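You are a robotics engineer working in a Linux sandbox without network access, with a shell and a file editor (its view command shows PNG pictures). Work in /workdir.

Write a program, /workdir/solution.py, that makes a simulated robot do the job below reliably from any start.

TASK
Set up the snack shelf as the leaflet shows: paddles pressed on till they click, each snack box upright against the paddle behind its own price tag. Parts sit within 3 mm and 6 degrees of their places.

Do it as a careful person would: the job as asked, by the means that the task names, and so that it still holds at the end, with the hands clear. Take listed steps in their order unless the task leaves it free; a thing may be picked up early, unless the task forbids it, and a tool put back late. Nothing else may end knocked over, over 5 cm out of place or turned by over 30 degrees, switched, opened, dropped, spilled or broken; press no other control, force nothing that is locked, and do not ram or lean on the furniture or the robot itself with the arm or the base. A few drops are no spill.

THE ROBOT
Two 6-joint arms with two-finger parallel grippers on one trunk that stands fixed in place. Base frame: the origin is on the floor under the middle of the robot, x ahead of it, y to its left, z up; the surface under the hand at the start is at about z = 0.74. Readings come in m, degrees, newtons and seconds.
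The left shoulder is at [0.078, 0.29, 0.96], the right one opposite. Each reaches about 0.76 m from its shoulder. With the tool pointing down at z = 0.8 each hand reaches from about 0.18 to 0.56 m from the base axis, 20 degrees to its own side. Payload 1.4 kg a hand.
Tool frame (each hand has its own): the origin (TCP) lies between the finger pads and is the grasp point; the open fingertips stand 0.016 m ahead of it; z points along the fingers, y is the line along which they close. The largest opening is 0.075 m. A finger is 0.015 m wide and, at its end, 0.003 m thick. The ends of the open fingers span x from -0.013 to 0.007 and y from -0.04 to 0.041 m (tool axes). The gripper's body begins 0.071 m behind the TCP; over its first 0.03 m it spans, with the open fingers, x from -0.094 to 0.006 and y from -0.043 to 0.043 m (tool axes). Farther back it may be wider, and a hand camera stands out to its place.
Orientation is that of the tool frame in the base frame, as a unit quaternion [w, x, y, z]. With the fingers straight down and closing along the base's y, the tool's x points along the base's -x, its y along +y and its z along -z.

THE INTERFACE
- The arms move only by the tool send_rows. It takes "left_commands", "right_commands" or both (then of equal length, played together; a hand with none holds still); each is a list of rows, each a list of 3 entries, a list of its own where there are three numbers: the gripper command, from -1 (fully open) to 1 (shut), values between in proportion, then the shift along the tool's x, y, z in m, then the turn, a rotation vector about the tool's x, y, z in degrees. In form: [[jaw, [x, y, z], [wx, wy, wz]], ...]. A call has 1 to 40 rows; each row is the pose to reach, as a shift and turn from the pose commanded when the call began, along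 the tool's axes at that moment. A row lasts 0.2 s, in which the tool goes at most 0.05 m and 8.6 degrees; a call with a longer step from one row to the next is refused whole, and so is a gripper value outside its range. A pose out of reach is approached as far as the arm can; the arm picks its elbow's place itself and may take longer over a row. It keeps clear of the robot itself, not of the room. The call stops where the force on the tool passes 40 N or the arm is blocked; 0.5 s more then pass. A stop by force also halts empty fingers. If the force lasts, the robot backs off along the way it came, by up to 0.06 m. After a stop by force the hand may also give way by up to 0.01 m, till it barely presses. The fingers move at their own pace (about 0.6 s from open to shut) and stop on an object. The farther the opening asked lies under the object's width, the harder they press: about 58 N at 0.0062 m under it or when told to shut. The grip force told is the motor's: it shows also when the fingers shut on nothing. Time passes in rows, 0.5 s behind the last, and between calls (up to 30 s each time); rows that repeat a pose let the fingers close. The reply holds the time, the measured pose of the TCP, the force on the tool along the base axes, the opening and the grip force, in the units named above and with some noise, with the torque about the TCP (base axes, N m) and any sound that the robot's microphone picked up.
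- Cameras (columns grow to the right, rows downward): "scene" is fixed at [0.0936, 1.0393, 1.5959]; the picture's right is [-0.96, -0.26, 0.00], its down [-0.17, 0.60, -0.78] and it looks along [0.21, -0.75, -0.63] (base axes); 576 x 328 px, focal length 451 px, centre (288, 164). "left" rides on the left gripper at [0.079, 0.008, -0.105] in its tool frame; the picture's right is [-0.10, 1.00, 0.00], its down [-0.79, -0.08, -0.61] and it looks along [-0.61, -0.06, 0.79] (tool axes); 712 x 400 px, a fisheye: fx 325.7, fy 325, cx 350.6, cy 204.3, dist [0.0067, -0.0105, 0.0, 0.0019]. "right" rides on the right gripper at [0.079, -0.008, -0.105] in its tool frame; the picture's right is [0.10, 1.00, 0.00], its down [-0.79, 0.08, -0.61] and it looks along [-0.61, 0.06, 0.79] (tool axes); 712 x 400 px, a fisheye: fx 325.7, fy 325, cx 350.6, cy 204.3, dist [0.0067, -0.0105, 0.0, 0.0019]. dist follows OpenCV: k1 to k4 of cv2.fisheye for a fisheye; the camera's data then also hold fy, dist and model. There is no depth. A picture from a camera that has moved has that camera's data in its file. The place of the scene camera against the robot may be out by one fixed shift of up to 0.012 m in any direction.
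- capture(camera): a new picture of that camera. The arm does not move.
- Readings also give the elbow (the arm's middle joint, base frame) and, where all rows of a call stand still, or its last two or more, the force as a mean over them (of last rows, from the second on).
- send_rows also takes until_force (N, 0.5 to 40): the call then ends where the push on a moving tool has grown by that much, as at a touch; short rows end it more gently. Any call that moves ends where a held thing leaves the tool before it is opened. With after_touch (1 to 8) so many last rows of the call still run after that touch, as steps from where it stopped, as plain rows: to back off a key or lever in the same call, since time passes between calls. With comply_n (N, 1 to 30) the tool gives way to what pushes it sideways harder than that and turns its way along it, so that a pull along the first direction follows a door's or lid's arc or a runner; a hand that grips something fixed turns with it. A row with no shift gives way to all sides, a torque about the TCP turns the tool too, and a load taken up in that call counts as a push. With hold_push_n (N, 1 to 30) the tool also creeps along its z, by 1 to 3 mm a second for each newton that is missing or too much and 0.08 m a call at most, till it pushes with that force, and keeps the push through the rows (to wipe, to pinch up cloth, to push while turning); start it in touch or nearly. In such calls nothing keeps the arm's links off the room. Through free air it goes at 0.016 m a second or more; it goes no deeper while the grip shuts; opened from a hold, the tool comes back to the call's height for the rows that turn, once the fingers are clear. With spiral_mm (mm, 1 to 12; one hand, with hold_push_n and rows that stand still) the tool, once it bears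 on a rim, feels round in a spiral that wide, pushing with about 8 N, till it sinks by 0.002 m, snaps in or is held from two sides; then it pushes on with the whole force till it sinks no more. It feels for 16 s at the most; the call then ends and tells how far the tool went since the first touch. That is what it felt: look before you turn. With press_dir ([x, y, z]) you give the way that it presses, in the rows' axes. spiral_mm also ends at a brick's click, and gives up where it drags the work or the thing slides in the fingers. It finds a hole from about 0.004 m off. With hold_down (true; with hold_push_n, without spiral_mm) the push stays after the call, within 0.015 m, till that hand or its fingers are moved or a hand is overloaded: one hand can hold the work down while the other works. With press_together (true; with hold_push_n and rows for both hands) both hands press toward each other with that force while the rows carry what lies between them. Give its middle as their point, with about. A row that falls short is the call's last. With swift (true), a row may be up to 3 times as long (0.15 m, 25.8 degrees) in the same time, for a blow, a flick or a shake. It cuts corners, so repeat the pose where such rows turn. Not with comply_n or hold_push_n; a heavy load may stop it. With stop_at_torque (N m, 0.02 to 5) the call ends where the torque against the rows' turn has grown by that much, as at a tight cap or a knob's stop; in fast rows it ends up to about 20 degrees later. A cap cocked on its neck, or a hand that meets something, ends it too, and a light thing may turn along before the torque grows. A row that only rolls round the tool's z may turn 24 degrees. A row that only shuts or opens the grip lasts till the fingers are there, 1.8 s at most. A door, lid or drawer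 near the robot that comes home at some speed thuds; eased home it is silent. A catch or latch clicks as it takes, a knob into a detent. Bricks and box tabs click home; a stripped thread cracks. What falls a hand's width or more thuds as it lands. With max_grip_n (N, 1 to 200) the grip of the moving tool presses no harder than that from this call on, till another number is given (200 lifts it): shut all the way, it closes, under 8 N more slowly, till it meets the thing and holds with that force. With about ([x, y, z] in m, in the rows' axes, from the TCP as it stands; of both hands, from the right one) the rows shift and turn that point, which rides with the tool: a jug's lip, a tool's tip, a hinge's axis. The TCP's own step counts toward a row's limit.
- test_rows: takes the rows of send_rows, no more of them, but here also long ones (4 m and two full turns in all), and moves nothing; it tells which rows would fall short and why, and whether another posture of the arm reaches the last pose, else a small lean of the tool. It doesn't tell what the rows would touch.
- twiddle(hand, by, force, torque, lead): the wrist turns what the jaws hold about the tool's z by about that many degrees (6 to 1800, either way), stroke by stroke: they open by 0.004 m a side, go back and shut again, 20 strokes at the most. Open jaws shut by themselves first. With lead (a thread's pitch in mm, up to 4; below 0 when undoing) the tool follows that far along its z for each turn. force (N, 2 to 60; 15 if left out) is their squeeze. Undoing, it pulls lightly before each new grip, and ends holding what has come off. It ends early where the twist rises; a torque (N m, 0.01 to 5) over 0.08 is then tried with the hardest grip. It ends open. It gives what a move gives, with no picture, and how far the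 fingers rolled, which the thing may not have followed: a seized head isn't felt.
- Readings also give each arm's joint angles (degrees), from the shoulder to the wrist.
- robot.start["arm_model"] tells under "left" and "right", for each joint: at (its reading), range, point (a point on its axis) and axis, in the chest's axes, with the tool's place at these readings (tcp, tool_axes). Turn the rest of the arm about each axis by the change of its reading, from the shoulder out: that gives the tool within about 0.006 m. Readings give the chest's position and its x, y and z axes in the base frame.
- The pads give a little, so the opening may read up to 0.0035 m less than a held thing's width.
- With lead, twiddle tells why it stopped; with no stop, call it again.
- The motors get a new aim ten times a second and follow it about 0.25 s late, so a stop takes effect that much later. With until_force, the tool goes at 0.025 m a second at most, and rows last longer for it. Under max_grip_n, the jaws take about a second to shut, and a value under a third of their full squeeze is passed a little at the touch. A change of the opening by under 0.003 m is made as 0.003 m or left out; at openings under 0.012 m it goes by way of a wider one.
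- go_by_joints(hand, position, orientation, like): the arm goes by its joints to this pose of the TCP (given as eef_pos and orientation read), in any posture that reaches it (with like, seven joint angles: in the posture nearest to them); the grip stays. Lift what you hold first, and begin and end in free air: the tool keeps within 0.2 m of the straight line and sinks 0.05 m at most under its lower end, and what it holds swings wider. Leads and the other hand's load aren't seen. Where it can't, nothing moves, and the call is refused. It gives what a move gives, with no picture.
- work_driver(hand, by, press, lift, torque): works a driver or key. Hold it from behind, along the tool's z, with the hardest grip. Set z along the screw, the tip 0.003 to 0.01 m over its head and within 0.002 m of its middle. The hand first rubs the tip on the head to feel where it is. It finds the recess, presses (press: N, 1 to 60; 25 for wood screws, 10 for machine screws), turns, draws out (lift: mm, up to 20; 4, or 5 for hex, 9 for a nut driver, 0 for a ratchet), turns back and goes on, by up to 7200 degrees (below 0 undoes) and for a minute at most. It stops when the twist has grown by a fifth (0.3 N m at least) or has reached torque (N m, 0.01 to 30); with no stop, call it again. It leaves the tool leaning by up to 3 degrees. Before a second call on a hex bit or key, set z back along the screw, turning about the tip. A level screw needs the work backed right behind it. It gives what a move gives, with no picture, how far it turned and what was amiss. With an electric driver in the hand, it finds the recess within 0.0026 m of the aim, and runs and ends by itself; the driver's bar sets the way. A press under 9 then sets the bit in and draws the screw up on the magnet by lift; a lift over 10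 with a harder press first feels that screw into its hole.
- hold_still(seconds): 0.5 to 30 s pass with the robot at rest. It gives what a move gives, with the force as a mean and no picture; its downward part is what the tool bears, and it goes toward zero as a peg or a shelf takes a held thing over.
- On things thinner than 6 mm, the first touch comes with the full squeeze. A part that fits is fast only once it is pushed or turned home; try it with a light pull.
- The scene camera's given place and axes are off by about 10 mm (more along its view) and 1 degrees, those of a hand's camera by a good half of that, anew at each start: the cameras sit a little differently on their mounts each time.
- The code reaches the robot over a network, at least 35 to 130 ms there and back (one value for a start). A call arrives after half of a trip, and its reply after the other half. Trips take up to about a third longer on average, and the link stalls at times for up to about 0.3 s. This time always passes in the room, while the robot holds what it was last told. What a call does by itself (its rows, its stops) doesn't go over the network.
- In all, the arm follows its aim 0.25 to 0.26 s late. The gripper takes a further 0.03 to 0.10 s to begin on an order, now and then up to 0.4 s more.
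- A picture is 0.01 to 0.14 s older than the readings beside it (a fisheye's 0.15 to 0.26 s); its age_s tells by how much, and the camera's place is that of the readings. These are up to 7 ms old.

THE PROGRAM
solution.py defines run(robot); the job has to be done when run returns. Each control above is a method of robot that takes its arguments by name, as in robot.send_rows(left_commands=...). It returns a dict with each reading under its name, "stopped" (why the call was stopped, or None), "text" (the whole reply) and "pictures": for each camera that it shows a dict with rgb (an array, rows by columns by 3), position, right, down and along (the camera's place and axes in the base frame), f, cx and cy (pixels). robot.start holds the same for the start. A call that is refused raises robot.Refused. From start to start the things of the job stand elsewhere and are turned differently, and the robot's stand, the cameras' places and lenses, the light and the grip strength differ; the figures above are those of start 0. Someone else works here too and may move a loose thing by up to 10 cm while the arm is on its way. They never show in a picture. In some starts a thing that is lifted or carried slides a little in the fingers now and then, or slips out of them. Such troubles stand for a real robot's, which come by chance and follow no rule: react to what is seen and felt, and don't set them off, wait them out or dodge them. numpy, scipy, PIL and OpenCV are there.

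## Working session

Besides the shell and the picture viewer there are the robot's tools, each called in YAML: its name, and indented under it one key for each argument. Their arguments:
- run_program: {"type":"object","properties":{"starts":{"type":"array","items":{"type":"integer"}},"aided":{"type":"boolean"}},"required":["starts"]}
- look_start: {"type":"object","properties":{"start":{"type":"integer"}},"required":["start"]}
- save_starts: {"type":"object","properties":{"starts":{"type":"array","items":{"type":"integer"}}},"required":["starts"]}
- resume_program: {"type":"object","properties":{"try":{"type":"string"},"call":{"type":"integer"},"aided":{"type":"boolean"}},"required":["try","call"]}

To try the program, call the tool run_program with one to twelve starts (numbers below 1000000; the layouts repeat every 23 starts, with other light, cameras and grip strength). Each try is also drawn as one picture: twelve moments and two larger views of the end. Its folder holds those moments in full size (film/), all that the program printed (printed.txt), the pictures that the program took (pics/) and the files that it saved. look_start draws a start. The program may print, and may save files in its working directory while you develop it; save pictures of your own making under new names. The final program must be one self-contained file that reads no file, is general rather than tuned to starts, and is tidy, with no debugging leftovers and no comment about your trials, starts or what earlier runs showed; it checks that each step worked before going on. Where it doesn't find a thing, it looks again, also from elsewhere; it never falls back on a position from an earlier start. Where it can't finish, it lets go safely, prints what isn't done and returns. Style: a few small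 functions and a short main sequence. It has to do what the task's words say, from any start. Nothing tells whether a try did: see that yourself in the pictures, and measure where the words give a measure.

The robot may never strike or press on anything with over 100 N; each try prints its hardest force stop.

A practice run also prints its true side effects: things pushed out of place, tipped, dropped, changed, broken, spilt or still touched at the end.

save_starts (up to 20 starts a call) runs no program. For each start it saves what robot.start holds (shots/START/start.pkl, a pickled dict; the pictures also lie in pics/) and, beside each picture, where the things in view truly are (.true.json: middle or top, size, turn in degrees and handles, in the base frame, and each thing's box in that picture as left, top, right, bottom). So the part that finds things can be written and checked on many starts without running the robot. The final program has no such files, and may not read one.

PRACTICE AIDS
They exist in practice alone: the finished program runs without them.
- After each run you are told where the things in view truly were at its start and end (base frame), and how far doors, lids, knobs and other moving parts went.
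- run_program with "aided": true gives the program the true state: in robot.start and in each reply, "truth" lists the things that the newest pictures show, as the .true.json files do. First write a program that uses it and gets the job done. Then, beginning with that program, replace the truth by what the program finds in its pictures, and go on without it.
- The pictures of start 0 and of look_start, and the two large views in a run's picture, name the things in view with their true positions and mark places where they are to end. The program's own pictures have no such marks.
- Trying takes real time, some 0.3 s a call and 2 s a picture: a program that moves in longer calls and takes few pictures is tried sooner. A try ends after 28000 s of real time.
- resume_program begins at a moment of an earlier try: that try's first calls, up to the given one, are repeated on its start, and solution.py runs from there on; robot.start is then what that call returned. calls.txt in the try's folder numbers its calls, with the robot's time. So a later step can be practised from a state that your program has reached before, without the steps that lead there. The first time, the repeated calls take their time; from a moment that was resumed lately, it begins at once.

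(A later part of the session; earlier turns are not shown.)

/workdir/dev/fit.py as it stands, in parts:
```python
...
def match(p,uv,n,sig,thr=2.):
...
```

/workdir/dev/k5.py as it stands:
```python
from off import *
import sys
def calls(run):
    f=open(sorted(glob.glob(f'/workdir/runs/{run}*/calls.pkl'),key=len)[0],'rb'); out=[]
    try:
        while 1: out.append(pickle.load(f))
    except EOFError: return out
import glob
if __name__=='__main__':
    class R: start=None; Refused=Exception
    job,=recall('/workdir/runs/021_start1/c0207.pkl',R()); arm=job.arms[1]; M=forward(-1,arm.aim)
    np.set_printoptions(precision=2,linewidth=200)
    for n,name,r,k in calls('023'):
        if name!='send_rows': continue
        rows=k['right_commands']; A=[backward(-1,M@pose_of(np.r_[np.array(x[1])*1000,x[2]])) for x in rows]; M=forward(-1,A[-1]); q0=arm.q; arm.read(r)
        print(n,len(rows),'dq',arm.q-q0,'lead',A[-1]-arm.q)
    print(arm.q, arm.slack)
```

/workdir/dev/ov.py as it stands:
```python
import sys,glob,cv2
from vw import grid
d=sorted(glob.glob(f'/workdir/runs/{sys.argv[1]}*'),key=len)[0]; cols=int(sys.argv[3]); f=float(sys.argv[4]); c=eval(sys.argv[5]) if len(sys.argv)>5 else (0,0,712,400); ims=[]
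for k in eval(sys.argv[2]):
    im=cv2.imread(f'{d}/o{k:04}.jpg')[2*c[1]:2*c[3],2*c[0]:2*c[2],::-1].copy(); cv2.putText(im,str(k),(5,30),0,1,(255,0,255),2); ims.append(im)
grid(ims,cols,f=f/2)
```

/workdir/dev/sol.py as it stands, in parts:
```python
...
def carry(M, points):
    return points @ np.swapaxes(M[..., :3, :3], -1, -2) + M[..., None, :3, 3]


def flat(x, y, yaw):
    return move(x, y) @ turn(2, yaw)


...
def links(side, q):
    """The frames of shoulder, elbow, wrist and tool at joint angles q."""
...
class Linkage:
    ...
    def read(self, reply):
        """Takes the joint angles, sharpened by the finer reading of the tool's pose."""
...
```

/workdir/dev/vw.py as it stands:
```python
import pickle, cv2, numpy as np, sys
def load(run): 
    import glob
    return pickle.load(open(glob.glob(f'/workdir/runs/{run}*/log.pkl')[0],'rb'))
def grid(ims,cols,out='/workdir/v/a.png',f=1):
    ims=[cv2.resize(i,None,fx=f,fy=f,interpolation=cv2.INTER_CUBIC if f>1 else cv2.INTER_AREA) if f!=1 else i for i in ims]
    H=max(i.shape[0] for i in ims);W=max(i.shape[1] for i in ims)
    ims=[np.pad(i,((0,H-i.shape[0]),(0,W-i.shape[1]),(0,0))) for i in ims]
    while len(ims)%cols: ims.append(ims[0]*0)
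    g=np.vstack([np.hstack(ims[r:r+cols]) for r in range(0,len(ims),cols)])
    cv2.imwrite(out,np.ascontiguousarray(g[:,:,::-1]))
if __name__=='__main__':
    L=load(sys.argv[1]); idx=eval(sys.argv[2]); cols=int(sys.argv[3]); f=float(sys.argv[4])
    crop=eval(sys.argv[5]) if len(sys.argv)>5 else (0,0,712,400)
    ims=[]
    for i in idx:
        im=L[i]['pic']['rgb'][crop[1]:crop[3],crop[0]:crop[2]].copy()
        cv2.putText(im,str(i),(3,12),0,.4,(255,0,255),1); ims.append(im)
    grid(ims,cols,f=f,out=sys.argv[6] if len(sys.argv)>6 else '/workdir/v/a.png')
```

run_program:
  starts: [41,34,58,32,45,64,44]
  aided: true

```text
start 41: the program ran to its end; ended at 2242 s after 889 calls; force stops 0; side effects: snack divider2 is still touched; picture: runs/035_start41/film.png
truly, at the start (base frame, m): spare snack shelf middle [0.524, 0.143, 0.775], turned -71.0 degrees; lane divider middle [0.593, -0.058, 0.775], turned -99.0 degrees; lane divider middle [0.587, -0.102, 0.775], turned -99.0 degrees; pusher track middle [0.288, 0.158, 0.755], turned -171.0 degrees; yellow price tag middle [0.378, -0.141, 0.761], turned -89.0 degrees; yellow oat bites box middle [0.313, 0.492, 0.787], turned -4.0 degrees; pusher track middle [0.419, 0.378, 0.755], turned -121.0 degrees; red price tag middle [0.306, -0.142, 0.761], turned -89.0 degrees; red raisins box middle [0.467, 0.519, 0.787], turned -109.0 degrees; pusher track middle [0.559, 0.51, 0.755], turned -11.0 degrees; green price tag middle [0.342, -0.141, 0.761], turned -89.0 degrees; green apple chips box middle [0.385, -0.338, 0.787], turned 147.0 degrees; pusher paddle middle [0.633, -0.207, 0.753], turned 88.0 degrees; pusher paddle middle [0.517, -0.196, 0.777], turned -107.0 degrees; pusher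 paddle middle [0.549, -0.333, 0.753], turned -94.0 degrees; tag block middle [0.342, -0.141, 0.747], turned -89.0 degrees
truly, at the end (base frame, m): spare snack shelf middle [0.524, 0.143, 0.775], turned -71.0 degrees; lane divider middle [0.515, 0.188, 0.783], turned -71.0 degrees; lane divider middle [0.534, 0.098, 0.854], turned -72.0 degrees; pusher track middle [0.558, 0.06, 0.767], turned -71.0 degrees; yellow oat bites box middle [0.318, 0.5, 0.787], turned 11.0 degrees; pusher track middle [0.5, 0.23, 0.767], turned -72.0 degrees; red raisins box middle [0.467, 0.519, 0.787], turned -109.0 degrees; pusher track middle [0.529, 0.145, 0.767], turned -71.0 degrees; green apple chips box middle [0.385, -0.338, 0.787], turned 147.0 degrees; pusher paddle middle [0.558, 0.249, 0.804], turned -70.0 degrees; pusher paddle middle [0.587, 0.165, 0.804], turned -70.0 degrees; pusher paddle middle [0.616, 0.08, 0.804], turned -71.0 degrees; divider rack middle [0.589, -0.08, 0.75], turned -9.0 degrees; snack shelf leaflet middle [0.803, 0.233, 0.873], turned -94.0 degrees; tag block middle [0.342, -0.141, 0.747], turned -89.0 degrees
truly, parts that move: deposit bin drawer slides from 0 (shut) to 260 (open) mm: 0 at the start, 0 to 0 on the way, 0 at the end
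CUT

start 34: the program ran to its end; ended at 1461 s after 585 calls; force stops 0; side effects: none; picture: runs/035_start34/film.png
truly, at the start (base frame, m): spare snack shelf middle [0.462, -0.104, 0.775], turned 173.0 degrees; lane divider middle [0.597, -0.252, 0.775], turned -91.0 degrees; lane divider middle [0.597, -0.296, 0.775], turned -91.0 degrees; pusher track middle [0.584, 0.065, 0.755], turned 86.0 degrees; yellow price tag middle [0.371, -0.371, 0.761], turned -79.0 degrees; yellow oat bites box middle [0.435, 0.306, 0.787], turned 22.0 degrees; pusher track middle [0.356, 0.178, 0.755], turned 13.0 degrees; red price tag middle [0.3, -0.385, 0.761], turned -79.0 degrees; red raisins box middle [0.507, 0.328, 0.787], turned -90.0 degrees; pusher track middle [0.724, 0.248, 0.755], turned 111.0 degrees; green price tag middle [0.336, -0.378, 0.761], turned -79.0 degrees; green apple chips box middle [0.483, -0.397, 0.787], turned -78.0 degrees; pusher paddle middle [0.641, -0.453, 0.777], turned -111.0 degrees; pusher paddle middle [0.561, -0.42, 0.777], turned -62.0 degrees; pusher paddle middle [0.42, -0.528, 0.777], turned -92.0 degrees; tag block middle [0.336, -0.378, 0.747], turned -79.0 degrees
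truly, at the end (base frame, m): spare snack shelf middle [0.462, -0.104, 0.775], turned 173.0 degrees; lane divider middle [0.506, -0.114, 0.783], turned -7.0 degrees; lane divider middle [0.417, -0.105, 0.783], turned -7.0 degrees; pusher track middle [0.461, -0.11, 0.767], turned 173.0 degrees; yellow price tag middle [0.562, -0.028, 0.775], turned -6.0 degrees; yellow oat bites box middle [0.548, -0.149, 0.813], turned -6.0 degrees; pusher track middle [0.551, -0.12, 0.767], turned 173.0 degrees; red price tag middle [0.472, -0.018, 0.775], turned -7.0 degrees; red raisins box middle [0.458, -0.139, 0.813], turned 174.0 degrees; pusher track middle [0.372, -0.099, 0.767], turned 173.0 degrees; green price tag middle [0.382, -0.008, 0.775], turned -7.0 degrees; green apple chips box middle [0.37, -0.128, 0.813], turned -4.0 degrees; pusher paddle middle [0.365, -0.16, 0.804], turned 174.0 degrees; pusher paddle middle [0.454, -0.17, 0.804], turned 174.0 degrees; tag block middle [0.342, -0.381, 0.747], turned -79.0 degrees; divider rack middle [0.597, -0.274, 0.75], turned -1.0 degrees
The shelf is set up.

start 58: the program ran to its end; ended at 1401 s after 552 calls; force stops 0; side effects: none; picture: runs/035_start58/film.png
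truly, at the start (base frame, m): spare snack shelf middle [0.508, -0.134, 0.775], turned 14.0 degrees; lane divider middle [0.458, -0.298, 0.775], turned -87.0 degrees; lane divider middle [0.461, -0.342, 0.775], turned -87.0 degrees; pusher track middle [0.573, 0.089, 0.755], turned -85.0 degrees; yellow price tag middle [0.399, -0.411, 0.761], turned -84.0 degrees; yellow oat bites box middle [0.412, 0.276, 0.787], turned -83.0 degrees; pusher track middle [0.557, 0.186, 0.755], turned -106.0 degrees; red price tag middle [0.327, -0.419, 0.761], turned -84.0 degrees; red raisins box middle [0.483, 0.299, 0.787], turned 8.0 degrees; pusher track middle [0.459, 0.418, 0.755], turned 76.0 degrees; green price tag middle [0.363, -0.415, 0.761], turned -84.0 degrees; green apple chips box middle [0.421, -0.524, 0.787], turned 41.0 degrees; pusher paddle middle [0.637, -0.388, 0.753], turned 14.0 degrees; pusher paddle middle [0.483, -0.43, 0.777], turned -105.0 degrees; pusher paddle middle [0.522, -0.505, 0.777], turned -77.0 degrees; tag block middle [0.363, -0.415, 0.747], turned -84.0 degrees
truly, at the end (base frame, m): spare snack shelf middle [0.508, -0.134, 0.775], turned 14.0 degrees; lane divider middle [0.551, -0.117, 0.783], turned -166.0 degrees; lane divider middle [0.463, -0.139, 0.783], turned -166.0 degrees; pusher track middle [0.419, -0.15, 0.767], turned 14.0 degrees; yellow price tag middle [0.441, -0.24, 0.775], turned -166.0 degrees; yellow oat bites box middle [0.412, -0.123, 0.813], turned -166.0 degrees; pusher track middle [0.507, -0.128, 0.767], turned 15.0 degrees; red price tag middle [0.529, -0.218, 0.775], turned -166.0 degrees; red raisins box middle [0.5, -0.099, 0.813], turned 14.0 degrees; green price tag middle [0.616, -0.196,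 0.775], turned 14.0 degrees; green apple chips box middle [0.586, -0.077, 0.813], turned 14.0 degrees; pusher paddle middle [0.491, -0.069, 0.804], turned 13.0 degrees; pusher paddle middle [0.579, -0.047, 0.804], turned 14.0 degrees; pusher paddle middle [0.404, -0.091, 0.804], turned 14.0 degrees; tag block middle [0.365, -0.414, 0.747], turned -84.0 degrees; divider rack middle [0.46, -0.321, 0.75], turned 3.0 degrees
The shelf is set up.

start 32: the program ran to its end; ended at 1755 s after 726 calls; force stops 0; side effects: none; picture: runs/035_start32/film.png
truly, at the start (base frame, m): spare snack shelf middle [0.493, -0.131, 0.775], turned 5.0 degrees; lane divider middle [0.457, -0.279, 0.775], turned -101.0 degrees; lane divider middle [0.448, -0.322, 0.775], turned -101.0 degrees; pusher track middle [0.318, 0.046, 0.755], turned -88.0 degrees; yellow price tag middle [0.484, -0.409, 0.761], turned -95.0 degrees; yellow oat bites box middle [0.448, 0.293, 0.787], turned -80.0 degrees; pusher track middle [0.581, 0.242, 0.755], turned -172.0 degrees; red price tag middle [0.412, -0.403, 0.761], turned -95.0 degrees; red raisins box middle [0.507, 0.328, 0.787], turned -90.0 degrees; pusher track middle [0.311, 0.209, 0.755], turned 7.0 degrees; green price tag middle [0.448, -0.406, 0.761], turned -95.0 degrees; green apple chips box middle [0.428, -0.542, 0.787], turned -60.0 degrees; pusher paddle middle [0.637, -0.305, 0.753], turned 37.0 degrees; pusher paddle middle [0.541, -0.402, 0.753], turned 1.0 degrees; pusher paddle middle [0.529, -0.505, 0.777], turned -109.0 degrees; tag block middle [0.448, -0.406, 0.747], turned -95.0 degrees
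truly, at the end (base frame, m): spare snack shelf middle [0.493, -0.131, 0.775], turned 5.0 degrees; lane divider middle [0.537, -0.122, 0.783], turned 5.0 degrees; lane divider middle [0.447, -0.13, 0.783], turned -175.0 degrees; pusher track middle [0.582, -0.118, 0.767], turned 5.0 degrees; yellow price tag middle [0.412, -0.226, 0.775], turned -175.0 degrees; yellow oat bites box middle [0.399, -0.104, 0.813], turned -175.0 degrees; pusher track middle [0.403, -0.134, 0.767], turned 5.0 degrees; red price tag middle [0.5, -0.219, 0.775], turned -175.0 degrees; red raisins box middle [0.49, -0.098, 0.813], turned -176.0 degrees; pusher track middle [0.492, -0.126, 0.767], turned 5.0 degrees; green price tag middle [0.589, -0.21, 0.775], turned 5.0 degrees; green apple chips box middle [0.579, -0.088, 0.813], turned 5.0 degrees; pusher paddle middle [0.397, -0.073, 0.804], turned 5.0 degrees; pusher paddle middle [0.487, -0.065, 0.804], turned 4.0 degrees; pusher paddle middle [0.577, -0.057, 0.804], turned 5.0 degrees; tag block middle [0.445, -0.405, 0.747], turned -94.0 degrees
The shelf is set up.

start 45: the program ran to its end; ended at 1107 s after 447 calls; force stops 0; side effects: none; picture: runs/035_start45/film.png
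truly, at the start (base frame, m): spare snack shelf middle [0.47, 0.048, 0.775], turned -89.0 degrees; lane divider middle [0.519, -0.145, 0.775], turned -86.0 degrees; lane divider middle [0.523, -0.189, 0.775], turned -86.0 degrees; pusher track middle [0.28, 0.312, 0.755], turned -2.0 degrees; yellow price tag middle [0.438, -0.272, 0.761], turned -95.0 degrees; yellow oat bites box middle [0.427, 0.383, 0.787], turned -78.0 degrees; pusher track middle [0.239, -0.018, 0.755], turned -47.0 degrees; red price tag middle [0.366, -0.266, 0.761], turned -95.0 degrees; red raisins box middle [0.46, 0.529, 0.787], turned 167.0 degrees; pusher track middle [0.295, 0.539, 0.755], turned -25.0 degrees; green price tag middle [0.402, -0.269, 0.761], turned -95.0 degrees; green apple chips box middle [0.42, -0.41, 0.787], turned -66.0 degrees; pusher paddle middle [0.594, -0.273, 0.753], turned 72.0 degrees; pusher paddle middle [0.498, -0.26, 0.777], turned -108.0 degrees; pusher paddle middle [0.56, -0.379, 0.777], turned -104.0 degrees; tag block middle [0.402, -0.269, 0.747], turned -95.0 degrees
truly, at the end (base frame, m): spare snack shelf middle [0.47, 0.048, 0.775], turned -89.0 degrees; lane divider middle [0.475, 0.093, 0.783], turned -89.0 degrees; lane divider middle [0.476, 0.003, 0.783], turned -89.0 degrees; pusher track middle [0.476, 0.047, 0.767], turned -90.0 degrees; yellow price tag middle [0.382, 0.136, 0.775], turned -89.0 degrees; yellow oat bites box middle [0.505, 0.138, 0.813], turned -90.0 degrees; pusher track middle [0.475, 0.137, 0.767], turned -90.0 degrees; red price tag middle [0.383, 0.046, 0.775], turned -89.0 degrees; red raisins box middle [0.505, 0.048, 0.813], turned 90.0 degrees; pusher track middle [0.477, -0.042, 0.767], turned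 -90.0 degrees; green price tag middle [0.384, -0.044, 0.775], turned -89.0 degrees; green apple chips box middle [0.507, -0.043, 0.813], turned -89.0 degrees; pusher paddle middle [0.538, -0.042, 0.804], turned -89.0 degrees; tag block middle [0.408, -0.27, 0.747], turned -95.0 degrees
The shelf is set up.

start 64: the program ran to its end; ended at 1321 s after 549 calls; force stops 0; side effects: none; picture: runs/035_start64/film.png
truly, at the start (base frame, m): spare snack shelf middle [0.524, 0.143, 0.775], turned -71.0 degrees; lane divider middle [0.593, -0.058, 0.775], turned -99.0 degrees; lane divider middle [0.587, -0.102, 0.775], turned -99.0 degrees; pusher track middle [0.288, 0.158, 0.755], turned -171.0 degrees; yellow price tag middle [0.378, -0.141, 0.761], turned -89.0 degrees; yellow oat bites box middle [0.313, 0.492, 0.787], turned -4.0 degrees; pusher track middle [0.419, 0.378, 0.755], turned -121.0 degrees; red price tag middle [0.306, -0.142, 0.761], turned -89.0 degrees; red raisins box middle [0.467, 0.519, 0.787], turned -109.0 degrees; pusher track middle [0.559, 0.51, 0.755], turned -11.0 degrees; green price tag middle [0.342, -0.141, 0.761], turned -89.0 degrees; green apple chips box middle [0.385, -0.338, 0.787], turned 147.0 degrees; pusher paddle middle [0.633, -0.207, 0.753], turned 88.0 degrees; pusher paddle middle [0.517, -0.196, 0.777], turned -107.0 degrees; pusher paddle middle [0.549, -0.333, 0.753], turned -94.0 degrees; tag block middle [0.342, -0.141, 0.747], turned -89.0 degrees
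truly, at the end (base frame, m): spare snack shelf middle [0.524, 0.143, 0.775], turned -71.0 degrees; lane divider middle [0.515, 0.187, 0.783], turned -71.0 degrees; lane divider middle [0.544, 0.102, 0.783], turned -71.0 degrees; pusher track middle [0.558, 0.06, 0.767], turned -71.0 degrees; yellow price tag middle [0.412, 0.201, 0.775], turned -71.0 degrees; yellow oat bites box middle [0.529, 0.238, 0.813], turned -72.0 degrees; pusher track middle [0.529, 0.145, 0.767], turned -72.0 degrees; red price tag middle [0.441, 0.116, 0.775], turned -72.0 degrees; red raisins box middle [0.557, 0.155, 0.813], turned -71.0 degrees; pusher track middle [0.5, 0.23, 0.767], turned -72.0 degrees; green price tag middle [0.47, 0.029, 0.775], turned -72.0 degrees; green apple chips box middle [0.585, 0.07, 0.813], turned 109.0 degrees; tag block middle [0.34, -0.136, 0.747], turned -90.0 degrees
truly, parts that move: deposit bin drawer slides from 0 (shut) to 260 (open) mm: 0 at the start, 0 to 0 on the way, 0 at the end
The shelf is set up.

start 44: the program ran to its end; ended at 1280 s after 509 calls; force stops 0; side effects: none; picture: runs/035_start44/film.png
truly, at the start (base frame, m): spare snack shelf middle [0.477, 0.005, 0.775], turned -92.0 degrees; lane divider middle [0.385, -0.189, 0.775], turned -93.0 degrees; lane divider middle [0.382, -0.233, 0.775], turned -93.0 degrees; pusher track middle [0.491, 0.204, 0.755], turned -105.0 degrees; yellow price tag middle [0.397, -0.3, 0.761], turned -84.0 degrees; yellow oat bites box middle [0.392, 0.464, 0.787], turned 162.0 degrees; pusher track middle [0.259, 0.212, 0.755], turned 159.0 degrees; red price tag middle [0.325, -0.308, 0.761], turned -84.0 degrees; red raisins box middle [0.573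, 0.415, 0.787], turned -57.0 degrees; pusher track middle [0.435, 0.324, 0.755], turned -95.0 degrees; green price tag middle [0.361, -0.304, 0.761], turned -84.0 degrees; green apple chips box middle [0.339, -0.434, 0.787], turned -134.0 degrees; pusher paddle middle [0.629, -0.326, 0.753], turned 117.0 degrees; pusher paddle middle [0.454, -0.306, 0.777], turned -95.0 degrees; pusher paddle middle [0.503, -0.433, 0.753], turned -135.0 degrees; tag block middle [0.361, -0.304, 0.747], turned -84.0 degrees
truly, at the end (base frame, m): spare snack shelf middle [0.477, 0.005, 0.775], turned -92.0 degrees; lane divider middle [0.482, -0.04, 0.783], turned -92.0 degrees; lane divider middle [0.485, 0.05, 0.783], turned -92.0 degrees; pusher track middle [0.483, 0.004, 0.767], turned -92.0 degrees; yellow price tag middle [0.393, 0.097, 0.775], turned -92.0 degrees; yellow oat bites box middle [0.516, 0.094, 0.813], turned 88.0 degrees; pusher track middle [0.486, 0.095, 0.767], turned -93.0 degrees; red price tag middle [0.39, 0.007, 0.775], turned -92.0 degrees; red raisins box middle [0.512, 0.003, 0.813], turned -92.0 degrees; pusher track middle [0.48, -0.085, 0.767], turned -93.0 degrees; green price tag middle [0.387, -0.083, 0.775], turned -93.0 degrees; green apple chips box middle [0.509, -0.087, 0.813], turned -91.0 degrees; tag block middle [0.362, -0.304, 0.747], turned -84.0 degrees; divider rack middle [0.383, -0.212, 0.75], turned -4.0 degrees
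The shelf is set up.
```

```bash
cd /workdir; dev/py ev.py 035 | cut -c1-130; ./sm 035 | sed 's/<[0-9]* miss [^>]*>//g'; for d in runs/035_*; do echo -n "${d#runs/} "; grep -a INSPECT $d/log.txt | tail -1 | sed 's/.*INSPECT//; s/  */ /g'; done
```

```text
035_start32 14 yelbox(-0.9 -0.2 -0.5 0 0) redbox(0.3 -2.2 -0.5 -1 0) grebox(-0.2 0.0 -0.5 0 0)
035_start34 14 yelbox(-0.6 -0.9 -0.5 1 0) redbox(-0.0 -0.5 -0.5 1 0) grebox(-1.3 -1.3 -0.5 3 0)
035_start41 11 landiv(1.1 -10.5 70.5 -1 3) yelbox(-314.1 -115.8 -26.5 82 0) redbox(-374.1 31.4 -26.5 -38 0) grebox(320.8 -322.4 -2
035_start44 14 yelbox(-0.6 0.5 -0.5 0 0) redbox(0.5 -0.7 -0.5 0 0) grebox(0.6 -0.8 -0.5 1 0)
035_start45 14 yelbox(-0.0 0.2 -0.5 -1 0) redbox(-0.0 -0.7 -0.5 -1 0) grebox(1.0 0.3 -0.5 0 0)
035_start58 14 yelbox(-0.2 -1.9 -0.5 0 0) redbox(1.0 0.1 -0.5 0 0) grebox(-0.2 0.7 -0.5 0 0)
035_start64 14 yelbox(1.6 -0.3 -0.5 -1 0) redbox(-0.8 -0.2 -0.5 0 0) grebox(-1.4 -0.8 -0.5 0 0)
035_start32  | 44:trL42(28)h 53>s | 64:trR9(21) !!67:MISSING track LOOK67 | 93:trR9(21)hh 103>s | 114:trR42hhh 126>s | 136:trL42h 145>s | 156:trR42h 165>s 
    | 182:paR54hh 192>s | 202:paR4h 210>s* | 228:paR33(20)hhh 240>s | 251:paL33hh 262>s | 273:paR4h 282>s* | 295:paR24(21)h 303>s | 313:paR33hh 323>s | 336:paR54h 344>s* 
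    | 360:diR3hh 370>s | 382:diR3h 390>s 
    | 408:gTR4h 416>s | 430:yTR50h 438>ss | 459:rTR50h 467>s 
    | 482:rBL66h 491>  ss s | 530:gBR36h 539>ss | 561:gBR36hhh 573>s | 588:yBL66h 597>s | 609:yBR36hh 620>ss | 645:yBR66h 653>s | 665:gBR36hhhh 679>s | 691:gBR36h 699>ss 
    end726
035_start34  | 44:trL42h 53>s | 63:trR42hh 74> s | 88:trR42hhh 100>s | 111:trL42(12)hhh 124>s | 134:trR42 h 143>ss 
    | 171:paR54h 179> 181>s | 191:paR54h 199>s* | 214:paR54h 222> 224>s | 234:paR54hh 244>s* | 263:paR54h 271>s | 281:paR54h 289>s* 
    | 312:diR3 h 320>ss | 345:diR3hh 355>s 
    | 374:yTR4hhh 386>sss | 419:rTR4hh 429>s | 442:gTR50h 450>s 
    | 467:yBL36h 476>ss | 501:yBR66hh 512>s | 526:rBL66hhh 539>s | 552:gBR66hhhh 567>s 
    end585
035_start41 -paddle LOOK44 | 86:trL42h 95>s | 106:trL42h 114>s | 124:trL42h 132>s 
    | 149:paR54hh 160>s | 170:paL54h 179> s* | 193:paR33(22)hh 204>s | 214:paR33(13)h 222>s | 232:paL54h 241>s* | 255:paL33(20) !!257:MISSING paddle LOOK257 -paddle -paddle LOOK314 -paddle LOOK356 | 398:paR33(20)hh 408>s | 419:paL33 !!422:MISSING paddle LOOK422 | 441:paL33h 450> <453 the left forearm leant on something, up to 11 N>  <455 the left forearm leant on something, up to 12 N>  <456 the left forearm leant on something, up to 11 N>  <457 the left forearm leant on something, up to 11 N> s <459 the left forearm leant on something, up to 9 N> <462 the left forearm leant on something, up to 9 N> s | 469:paL54hh 479>ss* 
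    | 510:diL3 hhh 522>s | 535:diR3hh 546>ssss 594>ssss 635>ssss 676>ssss 716>ssss 757>ssss 802>ssss 848>ssss 889> CUT end889
035_start44 | 44:trL42h 53>s | 64:trL42hh 74>s | 87:trL42h 95>s 
    | 110:paR54h 119>s* | 135:paR33(13)h 143>s | 153:paR54h 161>s* | 177:paR33(20)h 185>s | 196:paL33h 205>s | 215:paR54h 224>s* 
    | 243:diR3h 251>s | 266:diR3hh 276>s 
    | 296:yTR50h 304>s | 317:rTR50h 325>s | 337:gTR50h 345>sss 
    | 379:rBL66hh 390>s | 403:gBR66h 412>s | 426:gBR66hhh 438>s | 450:rBR66hh 460>s | 472:yBL66h 481>ss 
    end509
035_start45 | 44:trL42h 53>s | 65:trL42hhh 77>s | 90:trL42h 98>s 
    | 113:paR54h 122>s* | 140:paR54h 148>s* | 164:paR33(20)h 172>s | 182:paR33hh 192>s | 202:paR54h 210>s* 
    | 230:diR3hh 240>ss | 268:diR3h 276>s 
    | 296:yTR50h 304>s | 319:rTR50hh 329>s | 341:gTR50h 349>s 
    | 367:gBR66h 375>s | 388:rBL66h 397>s | 412:yBL66h 420>ss 
    end447
035_start58 | 44:trL42(14)h 53>    58>s | 73:trL42h 81>s | 92:trR42h 101>s | 112:trR42 h 120>s 
    | 135:paR4h 143>s* | 157:paR4hh 167>s* | 183:paR24(21)hh 193>s | 203:paR33hh 213>s | 224:paR54hh 234>s* 
    | 252:diR3(28)hh 262>s | 274:diL3(13)hh 285>s | 303:diR3h 312>s 
    | 331:gTR4h 339>s | 351:rTR50h 359>s | 369:yTR50h 377>s 
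    | 391:rBL66h 400>ss | 424:yBL66h 432>ss | 455:gBR36h 464>sss | 500:gBR36hh | 510:gBL66hhhh 525>ss 
     end552
035_start64 | 44:trL42hh 55>s | 65:trL42h 73>s | 85:trL42hh 95>s 
    | 111:paL54hh 121>s* | 135:paR33(22)h 144>s | 154:paR33(14)hh 164>s | 174:paL54hh 185>s* | 197:paR33(21)h 206>s | 217:paL33hhh 230>s | 240:paL54h 248>ssss 289>ss* 
    | 317:diL3hhhh | 330:diL3hhhh 344>s | 357:diR3h 366>ss 
    | 396:yTL50h 405>s | 416:gTR50h 425>s | 436:rTL50h 445>s 
    | 460:gBR66h 469>ss | 489:rBL66h 498>s | 512:yBL66hh 522>ss 
    end549
035_start32  [-0.9 0.4 0.1] [ 0.5 -0.8 0.1] [ 0.4 0.1 -0.5]
035_start34  [ 0.2 -0.5 0.5] [ 1.8 -0.1 0.5] [-0.6 -0.5 0.2]
035_start41  [-0.1 0.3 -1.1] [-0.2 -0. 0.6] [0.2 0.2 0.2]
035_start44  [-0.8 0.3 -0.4] [ 0.1 0.2 -0.4] [ 0.5 1.1 -0. ]
035_start45  [-1. 0.5 -0. ] [-1.7 0.2 -0.2] [ 0.7 1.4 -0.3]
035_start58  [-0.2 -0.4 0.6] [ 0.6 -0.1 0.2] [0.1 0.1 0. ]
035_start64  [ 0.6 -0.5 -0. ] [-2.1 -0.5 0.3] [-1.5 0.9 0.1]
```

```bash
cd /workdir; ./lg 035_start41 441 469 "CHECKP|fit |moved" | head -30; ./lg 035_start41 546 575 "CHECKP|moved" | head -64
```

```text
[441] STOCK shelf [528.2 141.3 -0.3] -71 [116. 87.]
[441] STOCK leaflet [713.9 240.6 -0. ] -94 [90. 71.]
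[441] STOCK yellow box [317.6 495.1 0. ] -4 [105. 80.]
[441] STOCK red box [472. 523.2 -0. ] 71 [116. 80.]
[441] STOCK green box [ 390.9 -342.6 -0.1] 147 [110. 79.]
[441] STOCK track [532.8 143.4 12.3] -71 [128. 91.]
[441] STOCK track [561.4 57.8 12.8] -71 [123. 92.]
[441] STOCK track [504. 229. 11.8] -72 [123. 94.]
[441] STOCK tag block [ 346.6 -145.5 0.1] 91 [110. 78.]
[441] STOCK yellow tag [ 382. -146.4 4. ] 91 [107. 70.]
[441] STOCK red tag [ 310. -146.6 4. ] 91 [102. 78.]
[441] STOCK green tag [ 346.4 -145.9 4. ] 91 [104. 78.]
[441] STOCK divider [ 592. -104.7 4.1] 81 [107. 78.]
[441] STOCK divider [598.5 -60.5 3.9] 81 [104. 73.]
[441] STOCK rack [596.5 -82.7 -0. ] 81 [82. 70.]
[441] STOCK paddle [590.9 163.5 24.3] -71 [79. 61.]
[441] STOCK paddle [619.6 78. 26.6] -71 [84. 70.]
[441] STOCK paddle [335. -88.6 13. ] -180 [115. 78.]
[441] ERR [ 0.2 -0.3 0.1 -0.9 1.9 -1.2] [ 0. -0.2 0.4 1.2] [-0.3 -0. 0. -0.1 -0.2 -0.3] [-3.6 -2.6 -0.3] [ 0.7 -4. 1.7 -0.4 -1. 0.2]
[441] ERR [-0. -0.3 0.5 -2.9 -0.5 -1.6] [ 0. -0.1 0.3 1. ] [-0.3 -0. -0.1 -0.1 -0.1 -0.1] [-5.1 -4.2 2.6] [ -8.2 -2.3 -10.9 -0.5 0.3 0.2]
[441] PLAN paddle 11.8 left 33 to [280. 160. 0.]
[446] hover miss [-0.6 1.5 1.1 0. -0.2 0.1]
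[448] grip [ 2.1 -0.1 0.4 0. 0.3 -0.1] 31.3 57.6
[450] PLAN paddle 9.2 left False to [280. 280. 0.]
[453] text the left forearm leant on something, up to 11 N
[453] EVENT miss [ 0.9 -2.2 -1.2 -5.1 -0.1 0.1]
[455] text the left forearm leant on something, up to 12 N
[455] EVENT miss [ 1. -2.2 -1.3 -5.7 0.1 0.3]
[455] above [32.5 14.7 -1.3 4.6 -7.7 -0.7]
[456] text the left forearm leant on something, up to 11 N
[546] fit shelf 0.89 n150 s1.4
[546] fit paddle 0.80 n92 s0.9
[546] fit track 0.86 n61 s0.2
[546] fit yellow tag 0.00 n0 s0.0
[546] fit divider 0.59 n54 s0.7
[546] PLAN divider 2.0 right False to [547.2 101.5 11.8]
[548] fit paddle 0.86 n86 s2.0
[548] fit track 0.83 n75 s0.6
[548] fit track 0.88 n73 s1.2
[548] fit divider 0.99 n67 s1.9
[548] fit shelf 0.87 n113 s1.5
[548] fit divider 0.80 n66 s0.6
[549] above [ -5.7 3.7 -11.1 1.3 0.5 -0.3]
[550] above [-1. 1.2 -1.5 0.2 0.3 -0.2]
[552] fit track 0.76 n149 s0.8
[552] fit track 0.78 n120 s1.0
[552] fit paddle 0.74 n97 s1.8
[552] fit divider 0.82 n86 s1.0
[552] fit shelf 0.86 n107 s1.0
[552] fit divider 0.88 n65 s0.6
[553] above [ 0.4 -0.7 1.9 -0.1 -0. -0.2]
[554] sunk 0 [-0.6 -6.9 20.9 1.7 -0.3 0.2] -6.83
[555] sunk 0 [ 1.3 6.1 24.2 3.9 0.8 -0.5] 7.99
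[557] sunk 1 [-1.5 0.3 19.9 2.6 -0.2 0.8] 2.83
[558] fit track 0.79 n213 s1.3
[558] fit track 0.98 n174 s1.4
[558] fit paddle 0.69 n101 s1.0
[558] fit divider 0.73 n98 s0.9
[558] WIDE shelf 0.77 0.9 15.04 1.32 [-1.2 0.4 -0.5 0.2 0.2 -0.5]
[558] fit shelf 0.89 n136 s1.3
[558] fit divider 0.74 n60 s0.8
[558] seen [ 0.1 1. 19.7 2. -0.5 1.1] [ 1.8 1.1 22.7]
[561] fit track 0.69 n96 s1.3
[561] fit track 0.83 n88 s2.3
[561] fit paddle 0.83 n88 s1.3
[561] fit paddle 0.70 n47 s0.9
[561] fit shelf 0.87 n109 s1.6
[561] fit divider 0.86 n65 s0.8
[563] fit track 0.80 n163 s0.7
[563] fit track 0.81 n126 s0.9
[563] fit paddle 0.70 n97 s0.8
[563] fit divider 0.77 n92 s0.7
[563] fit shelf 0.81 n95 s0.7
[563] fit divider 0.80 n65 s0.7
[564] above [-1.6 1.4 -3.4 0.2 0.1 0.1]
[565] above [-1.1 -0.7 1.5 -0.1 -0.3 -0.1]
[566] sunk 0 [ 0.2 -2. 26.3 2.4 -0.3 -0.2] -2.42
[567] sunk 0 [-0.9 3.8 26.1 3.6 0. -0.6] 9.31
[569] sunk 1 [-0. 0.8 20.9 2.5 -0.6 0.3] 4.07
[570] fit track 0.81 n215 s0.9
[570] fit track 0.91 n170 s1.6
[570] fit paddle 0.67 n100 s0.7
[570] fit divider 0.70 n98 s0.6
[570] fit shelf 0.80 n134 s1.1
[570] fit divider 0.78 n60 s0.4
[570] seen [ 0.2 0.8 19.8 2.3 -0.6 0.1] [ 0.4 0.8 23.3]
[573] fit track 0.70 n90 s1.1
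[573] fit paddle 0.95 n74 s1.5
[573] fit track 0.80 n82 s0.6
[573] fit divider 0.95 n73 s0.4
[573] fit shelf 0.85 n108 s0.5
[573] fit divider 0.88 n64 s0.7
[575] fit track 0.77 n141 s1.7
[575] fit track 0.79 n115 s0.7
```

```bash
cd /workdir; ls runs/035_start41/o05[4-6]*.jpg | tr '\n' ' '; ls runs/035_start45/o04[4]*.jpg; dev/py ov.py 035_start45 "[445,447]" 1 1.8 "(120,0,592,230)"
```

```text
runs/035_start41/o0540.jpg runs/035_start41/o0542.jpg runs/035_start41/o0546.jpg runs/035_start41/o0548.jpg runs/035_start41/o0552.jpg runs/035_start41/o0558.jpg runs/035_start41/o0561.jpg runs/035_start41/o0563.jpg runs/035_start45/o0442.jpg
runs/035_start45/o0444.jpg
runs/035_start45/o0446.jpg[ WARN:0@0.010] global loadsave.cpp:275 findDecoder imread_('/workdir/runs/035_start45/o0445.jpg'): can't open/read file: check file path/integrity
Traceback (most recent call last):
  File "/workdir/dev/ov.py", line 5, in <module>
    im=cv2.imread(f'{d}/o{k:04}.jpg')[2*c[1]:2*c[3],2*c[0]:2*c[2],::-1].copy(); cv2.putText(im,str(k),(5,30),0,1,(255,0,255),2); ims.append(im)
       ~~~~~~~~~~~~~~~~~~~~~~~~~~~~~~^^^^^^^^^^^^^^^^^^^^^^^^^^^^^^^^^^
TypeError: 'NoneType' object is not subscriptable
```

View /workdir/v/a.png

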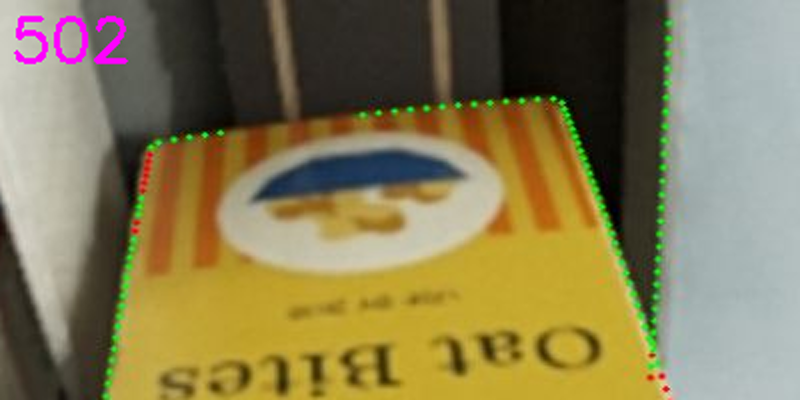

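```bash
cd /workdir; dev/py ov.py 035_start45 "[444,446]" 1 2.2 "(140,0,572,230)"; cp v/a.png v/b.png; dev/py ov.py 035_start41 "[558,563]" 1 1.8 "(120,0,592,260)"; cat > /tmp/t.py <<'EOF'
from k5 import *
C=calls('035_start41')
last=None
for c in C[551:572]:
    T=c[2].get('truth') or []
    S=[t for t in T if t['name']=='spare snack shelf']
    if S: M=inv(flat(S[0]['centre'][0]*1000,S[0]['centre'][1]*1000,S[0]['yaw']))
    s=[(np.round(carry(M,np.array([t['centre']])*1000-[0,0,740])[0]-[45,5,43.5],1).tolist(),t['yaw'],t['tilt']) for t in T if t['name'].startswith('lane') and t['centre'][1]<.15]
    if s and s!=last: print(c[0],s); last=s
for c in C[451:456]: print(c[0],c[2]['left_joint angles'],c[2]['left_elbow'],c[2]['left_eef_pos'])
EOF
dev/py /tmp/t.py
```

```text
552 [([1.4, -11.5, 43.5], -71.0, 3)]
553 [([-0.8, -11.8, 42.5], -72.0, 3)]
554 [([-0.2, -16.2, 19.5], -71.0, 1)]
555 [([0.2, -5.8, 22.5], -72.0, 4)]
556 [([-1.1, -12.7, 19.5], -71.0, 2)]
557 [([-1.4, -10.5, 18.5], -71.0, 1)]
559 [([-1.4, -13.7, 58.5], -70.0, 1)]
560 [([-0.6, -26.6, 62.5], -72.0, 0)]
562 [([1.4, -14.6, 38.5], -72.0, 2)]
564 [([1.1, -15.6, 37.5], -71.0, 2)]
565 [([0.8, -13.4, 42.5], -71.0, 2)]
566 [([0.4, -14.3, 25.5], -72.0, 2)]
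567 [([-2.0, -9.2, 25.5], -72.0, 3)]
568 [([-1.1, -15.9, 18.5], -71.0, 1)]
569 [([-0.5, -10.8, 19.5], -71.0, 2)]
571 [([-0.5, -14.0, 61.5], -71.0, 2)]
572 [([-0.6, -26.6, 63.5], -71.0, 1)]Traceback (most recent call last):
  File "/tmp/t.py", line 10, in <module>
    for c in C[451:456]: print(c[0],c[2]['left_joint angles'],c[2]['left_elbow'],c[2]['left_eef_pos'])
                                    ~~~~^^^^^^^^^^^^^^^^^^^^^
KeyError: 'left_joint angles'
```

View /workdir/v/b.png

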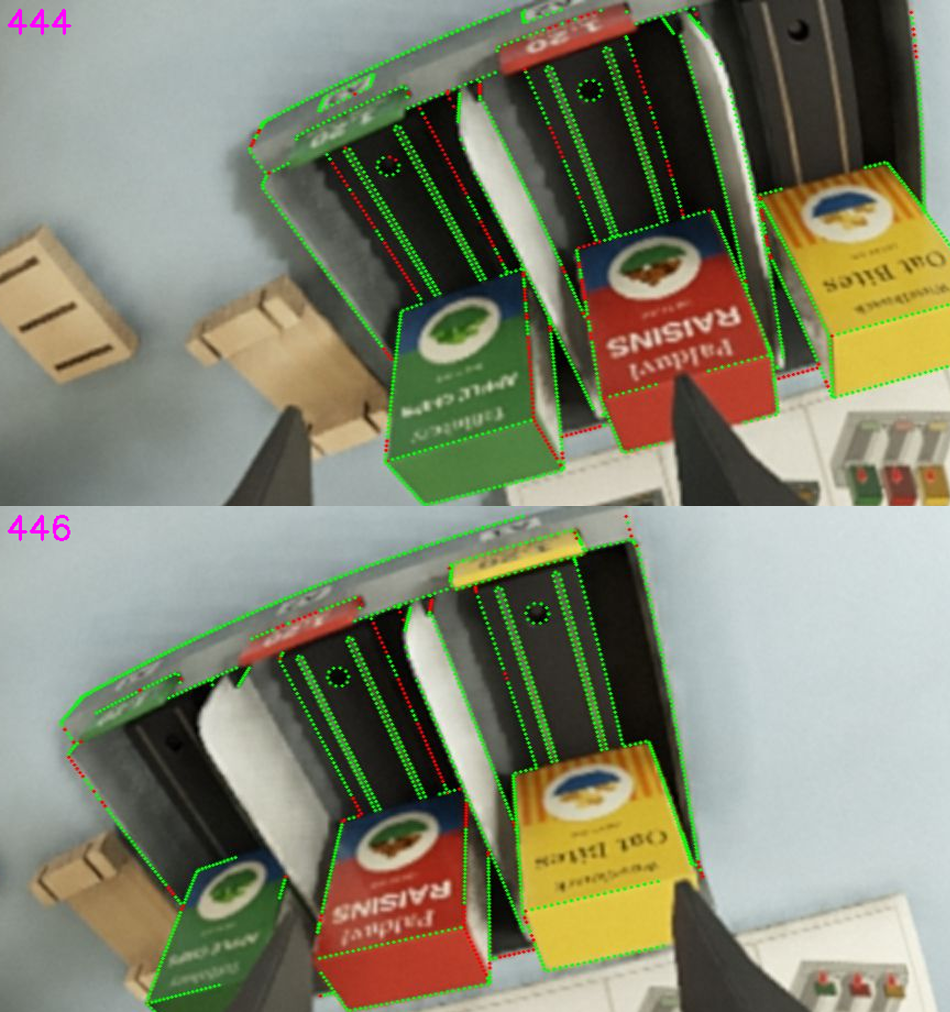

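View /workdir/v/a.png

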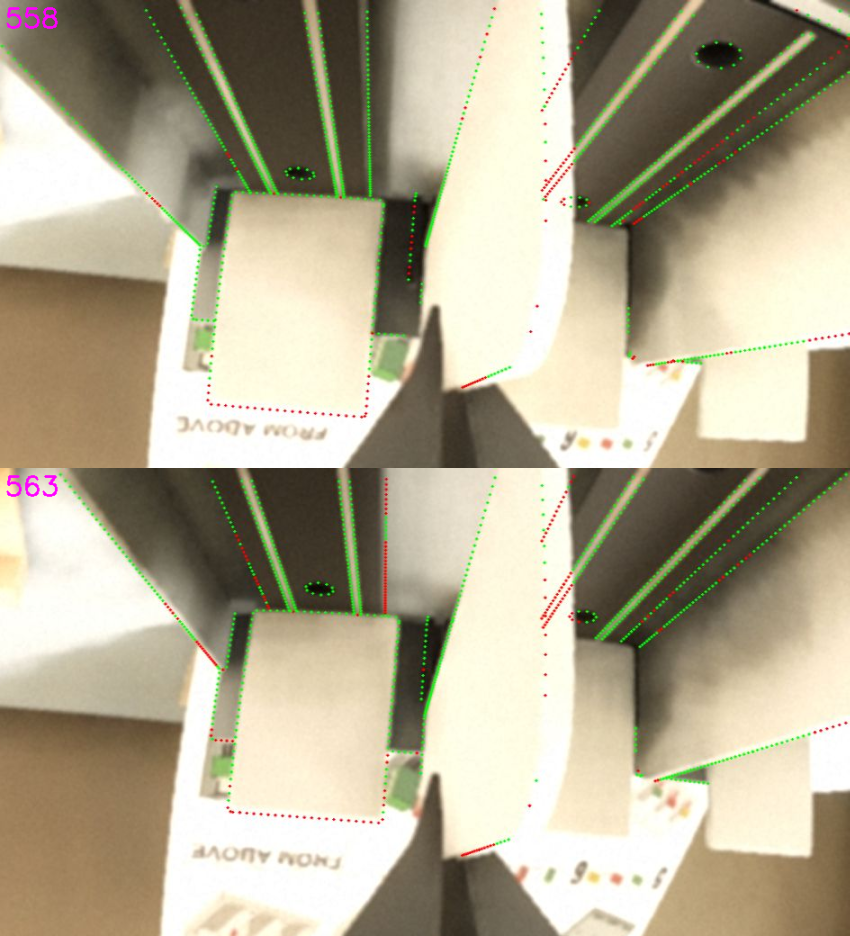

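```bash
cd /workdir; grep -a "true divider" runs/035_start41/log.txt | sed -n 8,20p; ./lg 035_start41 535 546 "CHECKP|moved|fit [^d]"; cat > /tmp/t.py <<'EOF'
from k5 import *
C=calls('035_start41')
for c in C[451:456]:
    r=c[2]; print(c[0],[r[k] for k in r if k.startswith('left') and ('joint' in k or 'elbow' in k or 'eef' in k)])
EOF
dev/py /tmp/t.py
```

```text
[531]     true divider [-4  0  0  0 -1] slip 2.0
[535]     true divider [-3  0  0  0 -1]
[538]     true divider [-6  2  0  0  0]
[540]     true divider [-13   3   0   0   0]
[542]     true divider [-13   3   0   0   0]
[546]     true divider [-14   3   1   0   0] slip 1.5
[548]     true divider [-13  -1  -1   0   0] slip 1.7
[552]     true divider [-13  -2   0   0   0] slip 2.0
[558]     true divider [-13  -2   0  -1  -1] slip 2.2
[561]     true divider [-14  -2  -1   0  -1] slip 2.5
[563]     true divider [-13  -3   1  -1   0] slip 2.9
[570]     true divider [-13  -3   1   0   0] slip 3.1
[573]     true divider [-14  -3  -3   0   0] slip 3.4
[535] fit divider 1.00 n48 s1.5
[535] released [-0.4 -0. 0. 0.1 0.1 0.3]
[535] PLAN divider 3.0 right 3 to [546.7 101.7 11.7]
[538] WIDE divider 0.6 0.91 25.37 0.39 [ 3.5 -0.8 -0. 0. -0. 0.5]
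[538] fit divider 0.71 n59 s0.4
[540] fit divider 0.82 n61 s1.0
[540] hover miss [ 3.4 0.1 -5.9 -0.2 0. 0. ]
[542] fit divider 0.62 n64 s0.7
[542] hover miss [ 0.5 -0.8 0. -0. -0.2 0. ]
[544] grip [ 0.5 -0.7 -0. 0. 0.1 -0.1] 2.0 57.9
[546] fit divider 0.59 n54 s0.7
[546] PLAN divider 2.0 right False to [547.2 101.5 11.8]
452 []
453 [[0.3099, 0.3025, 0.7672], [-29.7, 36.5, 0.0, 130.3, 27.7, 56.4, 54.5], [0.2141, 0.3881, 1.1721], [190.0, -60.0]]
454 []
455 [[0.3105, 0.3032, 0.7656], [-29.8, 36.6, 0.0, 130.4, 27.2, 56.6, 54.6], [0.2141, 0.3881, 1.1721], [190.0, -60.0]]
456 [[0.3093, 0.3039, 0.7657], [-29.9, 36.6, 0.0, 130.4, 27.4, 56.7, 54.4], [0.214, 0.3889, 1.172], [190.0, -60.0]]
```

```bash
cd /workdir; cat > /tmp/t.py <<'EOF'
from k5 import *
C=calls('035_start41')
last=None
for c in C[:]:
    T=c[2].get('truth') or []
    s=[(t['centre'],t['yaw']) for t in T if 'yellow oat' in t['name']]
    if s and s!=last: print(c[0],s); last=s
q=np.array([-29.7,36.5,130.3,27.7,56.4,54.5]); L=links(1,q)
for M in L: print(M[:3,3])
T=L[3]; print(T[:3,:3].round(2)*10, carry(T,np.array([[-44,0,-166.3],[85,8,-114],[-88,0,-70]])))
print([l for l in C[452][2] if 'forearm' in l or 'lean' in l])
EOF
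dev/py /tmp/t.py; grep -a -c "leant" runs/03[0-5]*/log.txt | grep -v ":0"; grep -a "leant" runs/03[0-4]*/log.txt | head; ls runs/035_start41/film
```

```text
1 [([0.313, 0.492, 0.787], -4.0)]
451 [([0.315, 0.492, 0.788], -3.0)]
453 [([0.327, 0.494, 0.793], 5.0)]
455 [([0.326, 0.495, 0.793], 5.0)]
456 [([0.325, 0.496, 0.794], 5.0)]
457 [([0.324, 0.496, 0.794], 5.0)]
459 [([0.312, 0.496, 0.787], 4.0)]
462 [([0.318, 0.503, 0.788], 11.0)]
463 [([0.318, 0.502, 0.788], 11.0)]
464 [([0.318, 0.503, 0.788], 11.0)]
468 [([0.318, 0.5, 0.787], 11.0)]
[ 77.4 309.9 220. ]
[213.8 387.7 432.2]
[313.1 444.4 207.4]
[310.1 302.4  27.2]
[[-0.5 -9.9  0.9]
 [-8.1 -0.1 -5.8]
 [ 5.8 -1.1 -8.1]] [[297.  435.2 135.7]
 [286.9 299.9 167.7]
 [308.4 414.7  32.5]]
['the left forearm leant on something, up to 11 N']
runs/035_start41/log.txt:6
00_0s.png
01_50s.png
02_121s.png
03_225s.png
04_344s.png
05_541s.png
06_758s.png
07_1118s.png
08_1313s.png
09_1620s.png
10_1909s.png
11_2242s.png
```

```bash
cd /workdir; grep -a -H "left the tool\|thud" runs/0[23]*/log.txt | cut -c1-170; cat > /tmp/t.py <<'EOF'
from k5 import *
import re
# jumps of loose things while no hand is near, and sliding in the hand
for d in sorted(glob.glob('/workdir/runs/03[0-5]_*')):
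    L=open(d+'/log.txt',errors='ignore').read().split('\n'); out=[]; last={}
    for l in L:
        m=re.match(r'\[(\d+)\] +true (.*?) \[.*slip ([\d.]+)',l)
        if m:
            s=float(m[3]); k=m[2]
            if s-last.get(k,0)>5.5: out.append(f'{m[1]}:{k}:{last.get(k,0)}>{s}')
            last[k]=s
        if 'MISSING' in l and 'STOCK' not in l: out.append(l)
    print(d[-11:],*out[:9])
EOF
dev/py /tmp/t.py
```

```text
runs/030_start0/log.txt:[72]       text stopped in row 5 (left hand): the held thing left the tool; the commanded pose is now the measured one
runs/032_start34/log.txt:[216]       text stopped in row 1 (right hand): the held thing left the tool; the commanded pose is now the measured one
runs/034_start57/log.txt:[163]       text stopped in row 10 (right hand): the held thing left the tool; the commanded pose is now the measured one
/030_start0 [74] MISSING track
/030_start1
030_start13
/030_start6
031_start11
031_start13 [99] MISSING track 415:red box:0>5.7
/031_start3 [111] MISSING track 453:yellow box:3.4>9.0
/031_start7 347:divider:0>6.9
/031_start9 445:green box:1.0>12.3 452:green box:9.3>39.2
032_start25
032_start28 [153] MISSING track
032_start32 451:green box:2.0>19.0 522:green box:3.4>19.5
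032_start34 [219] MISSING track [432] MISSING paddle [503] MISSING paddle [637] MISSING paddle
032_start35 [245] MISSING paddle
032_start38
032_start41
033_start27 104:track:1.5>8.1 350:red box:0>5.8
033_start31 410:green box:0>14.0
033_start33 226:paddle:1.9>9.8 244:paddle:0.6>7.1
033_start37
033_start39 [341] MISSING shelf
033_start40 53:track:0>6.2
033_start42
034_start43
034_start44
034_start45 121:paddle:0>8.0
034_start55 337:divider:0.8>14.0 [376] MISSING green tag
034_start57 [166] MISSING track [625] MISSING shelf 676:yellow box:8.6>20.5
034_start58 53:track:0>6.6
034_start64 118:paddle:0>8.2 [194] MISSING paddle
035_start32 [67] MISSING track
035_start34 181:paddle:5.1>11.5 224:paddle:1.7>24.9 320:divider:0>6.7
035_start41 [257] MISSING paddle 408:paddle:3.2>9.8 [422] MISSING paddle
035_start44
035_start45
035_start58
035_start64 121:paddle:0>6.3
```

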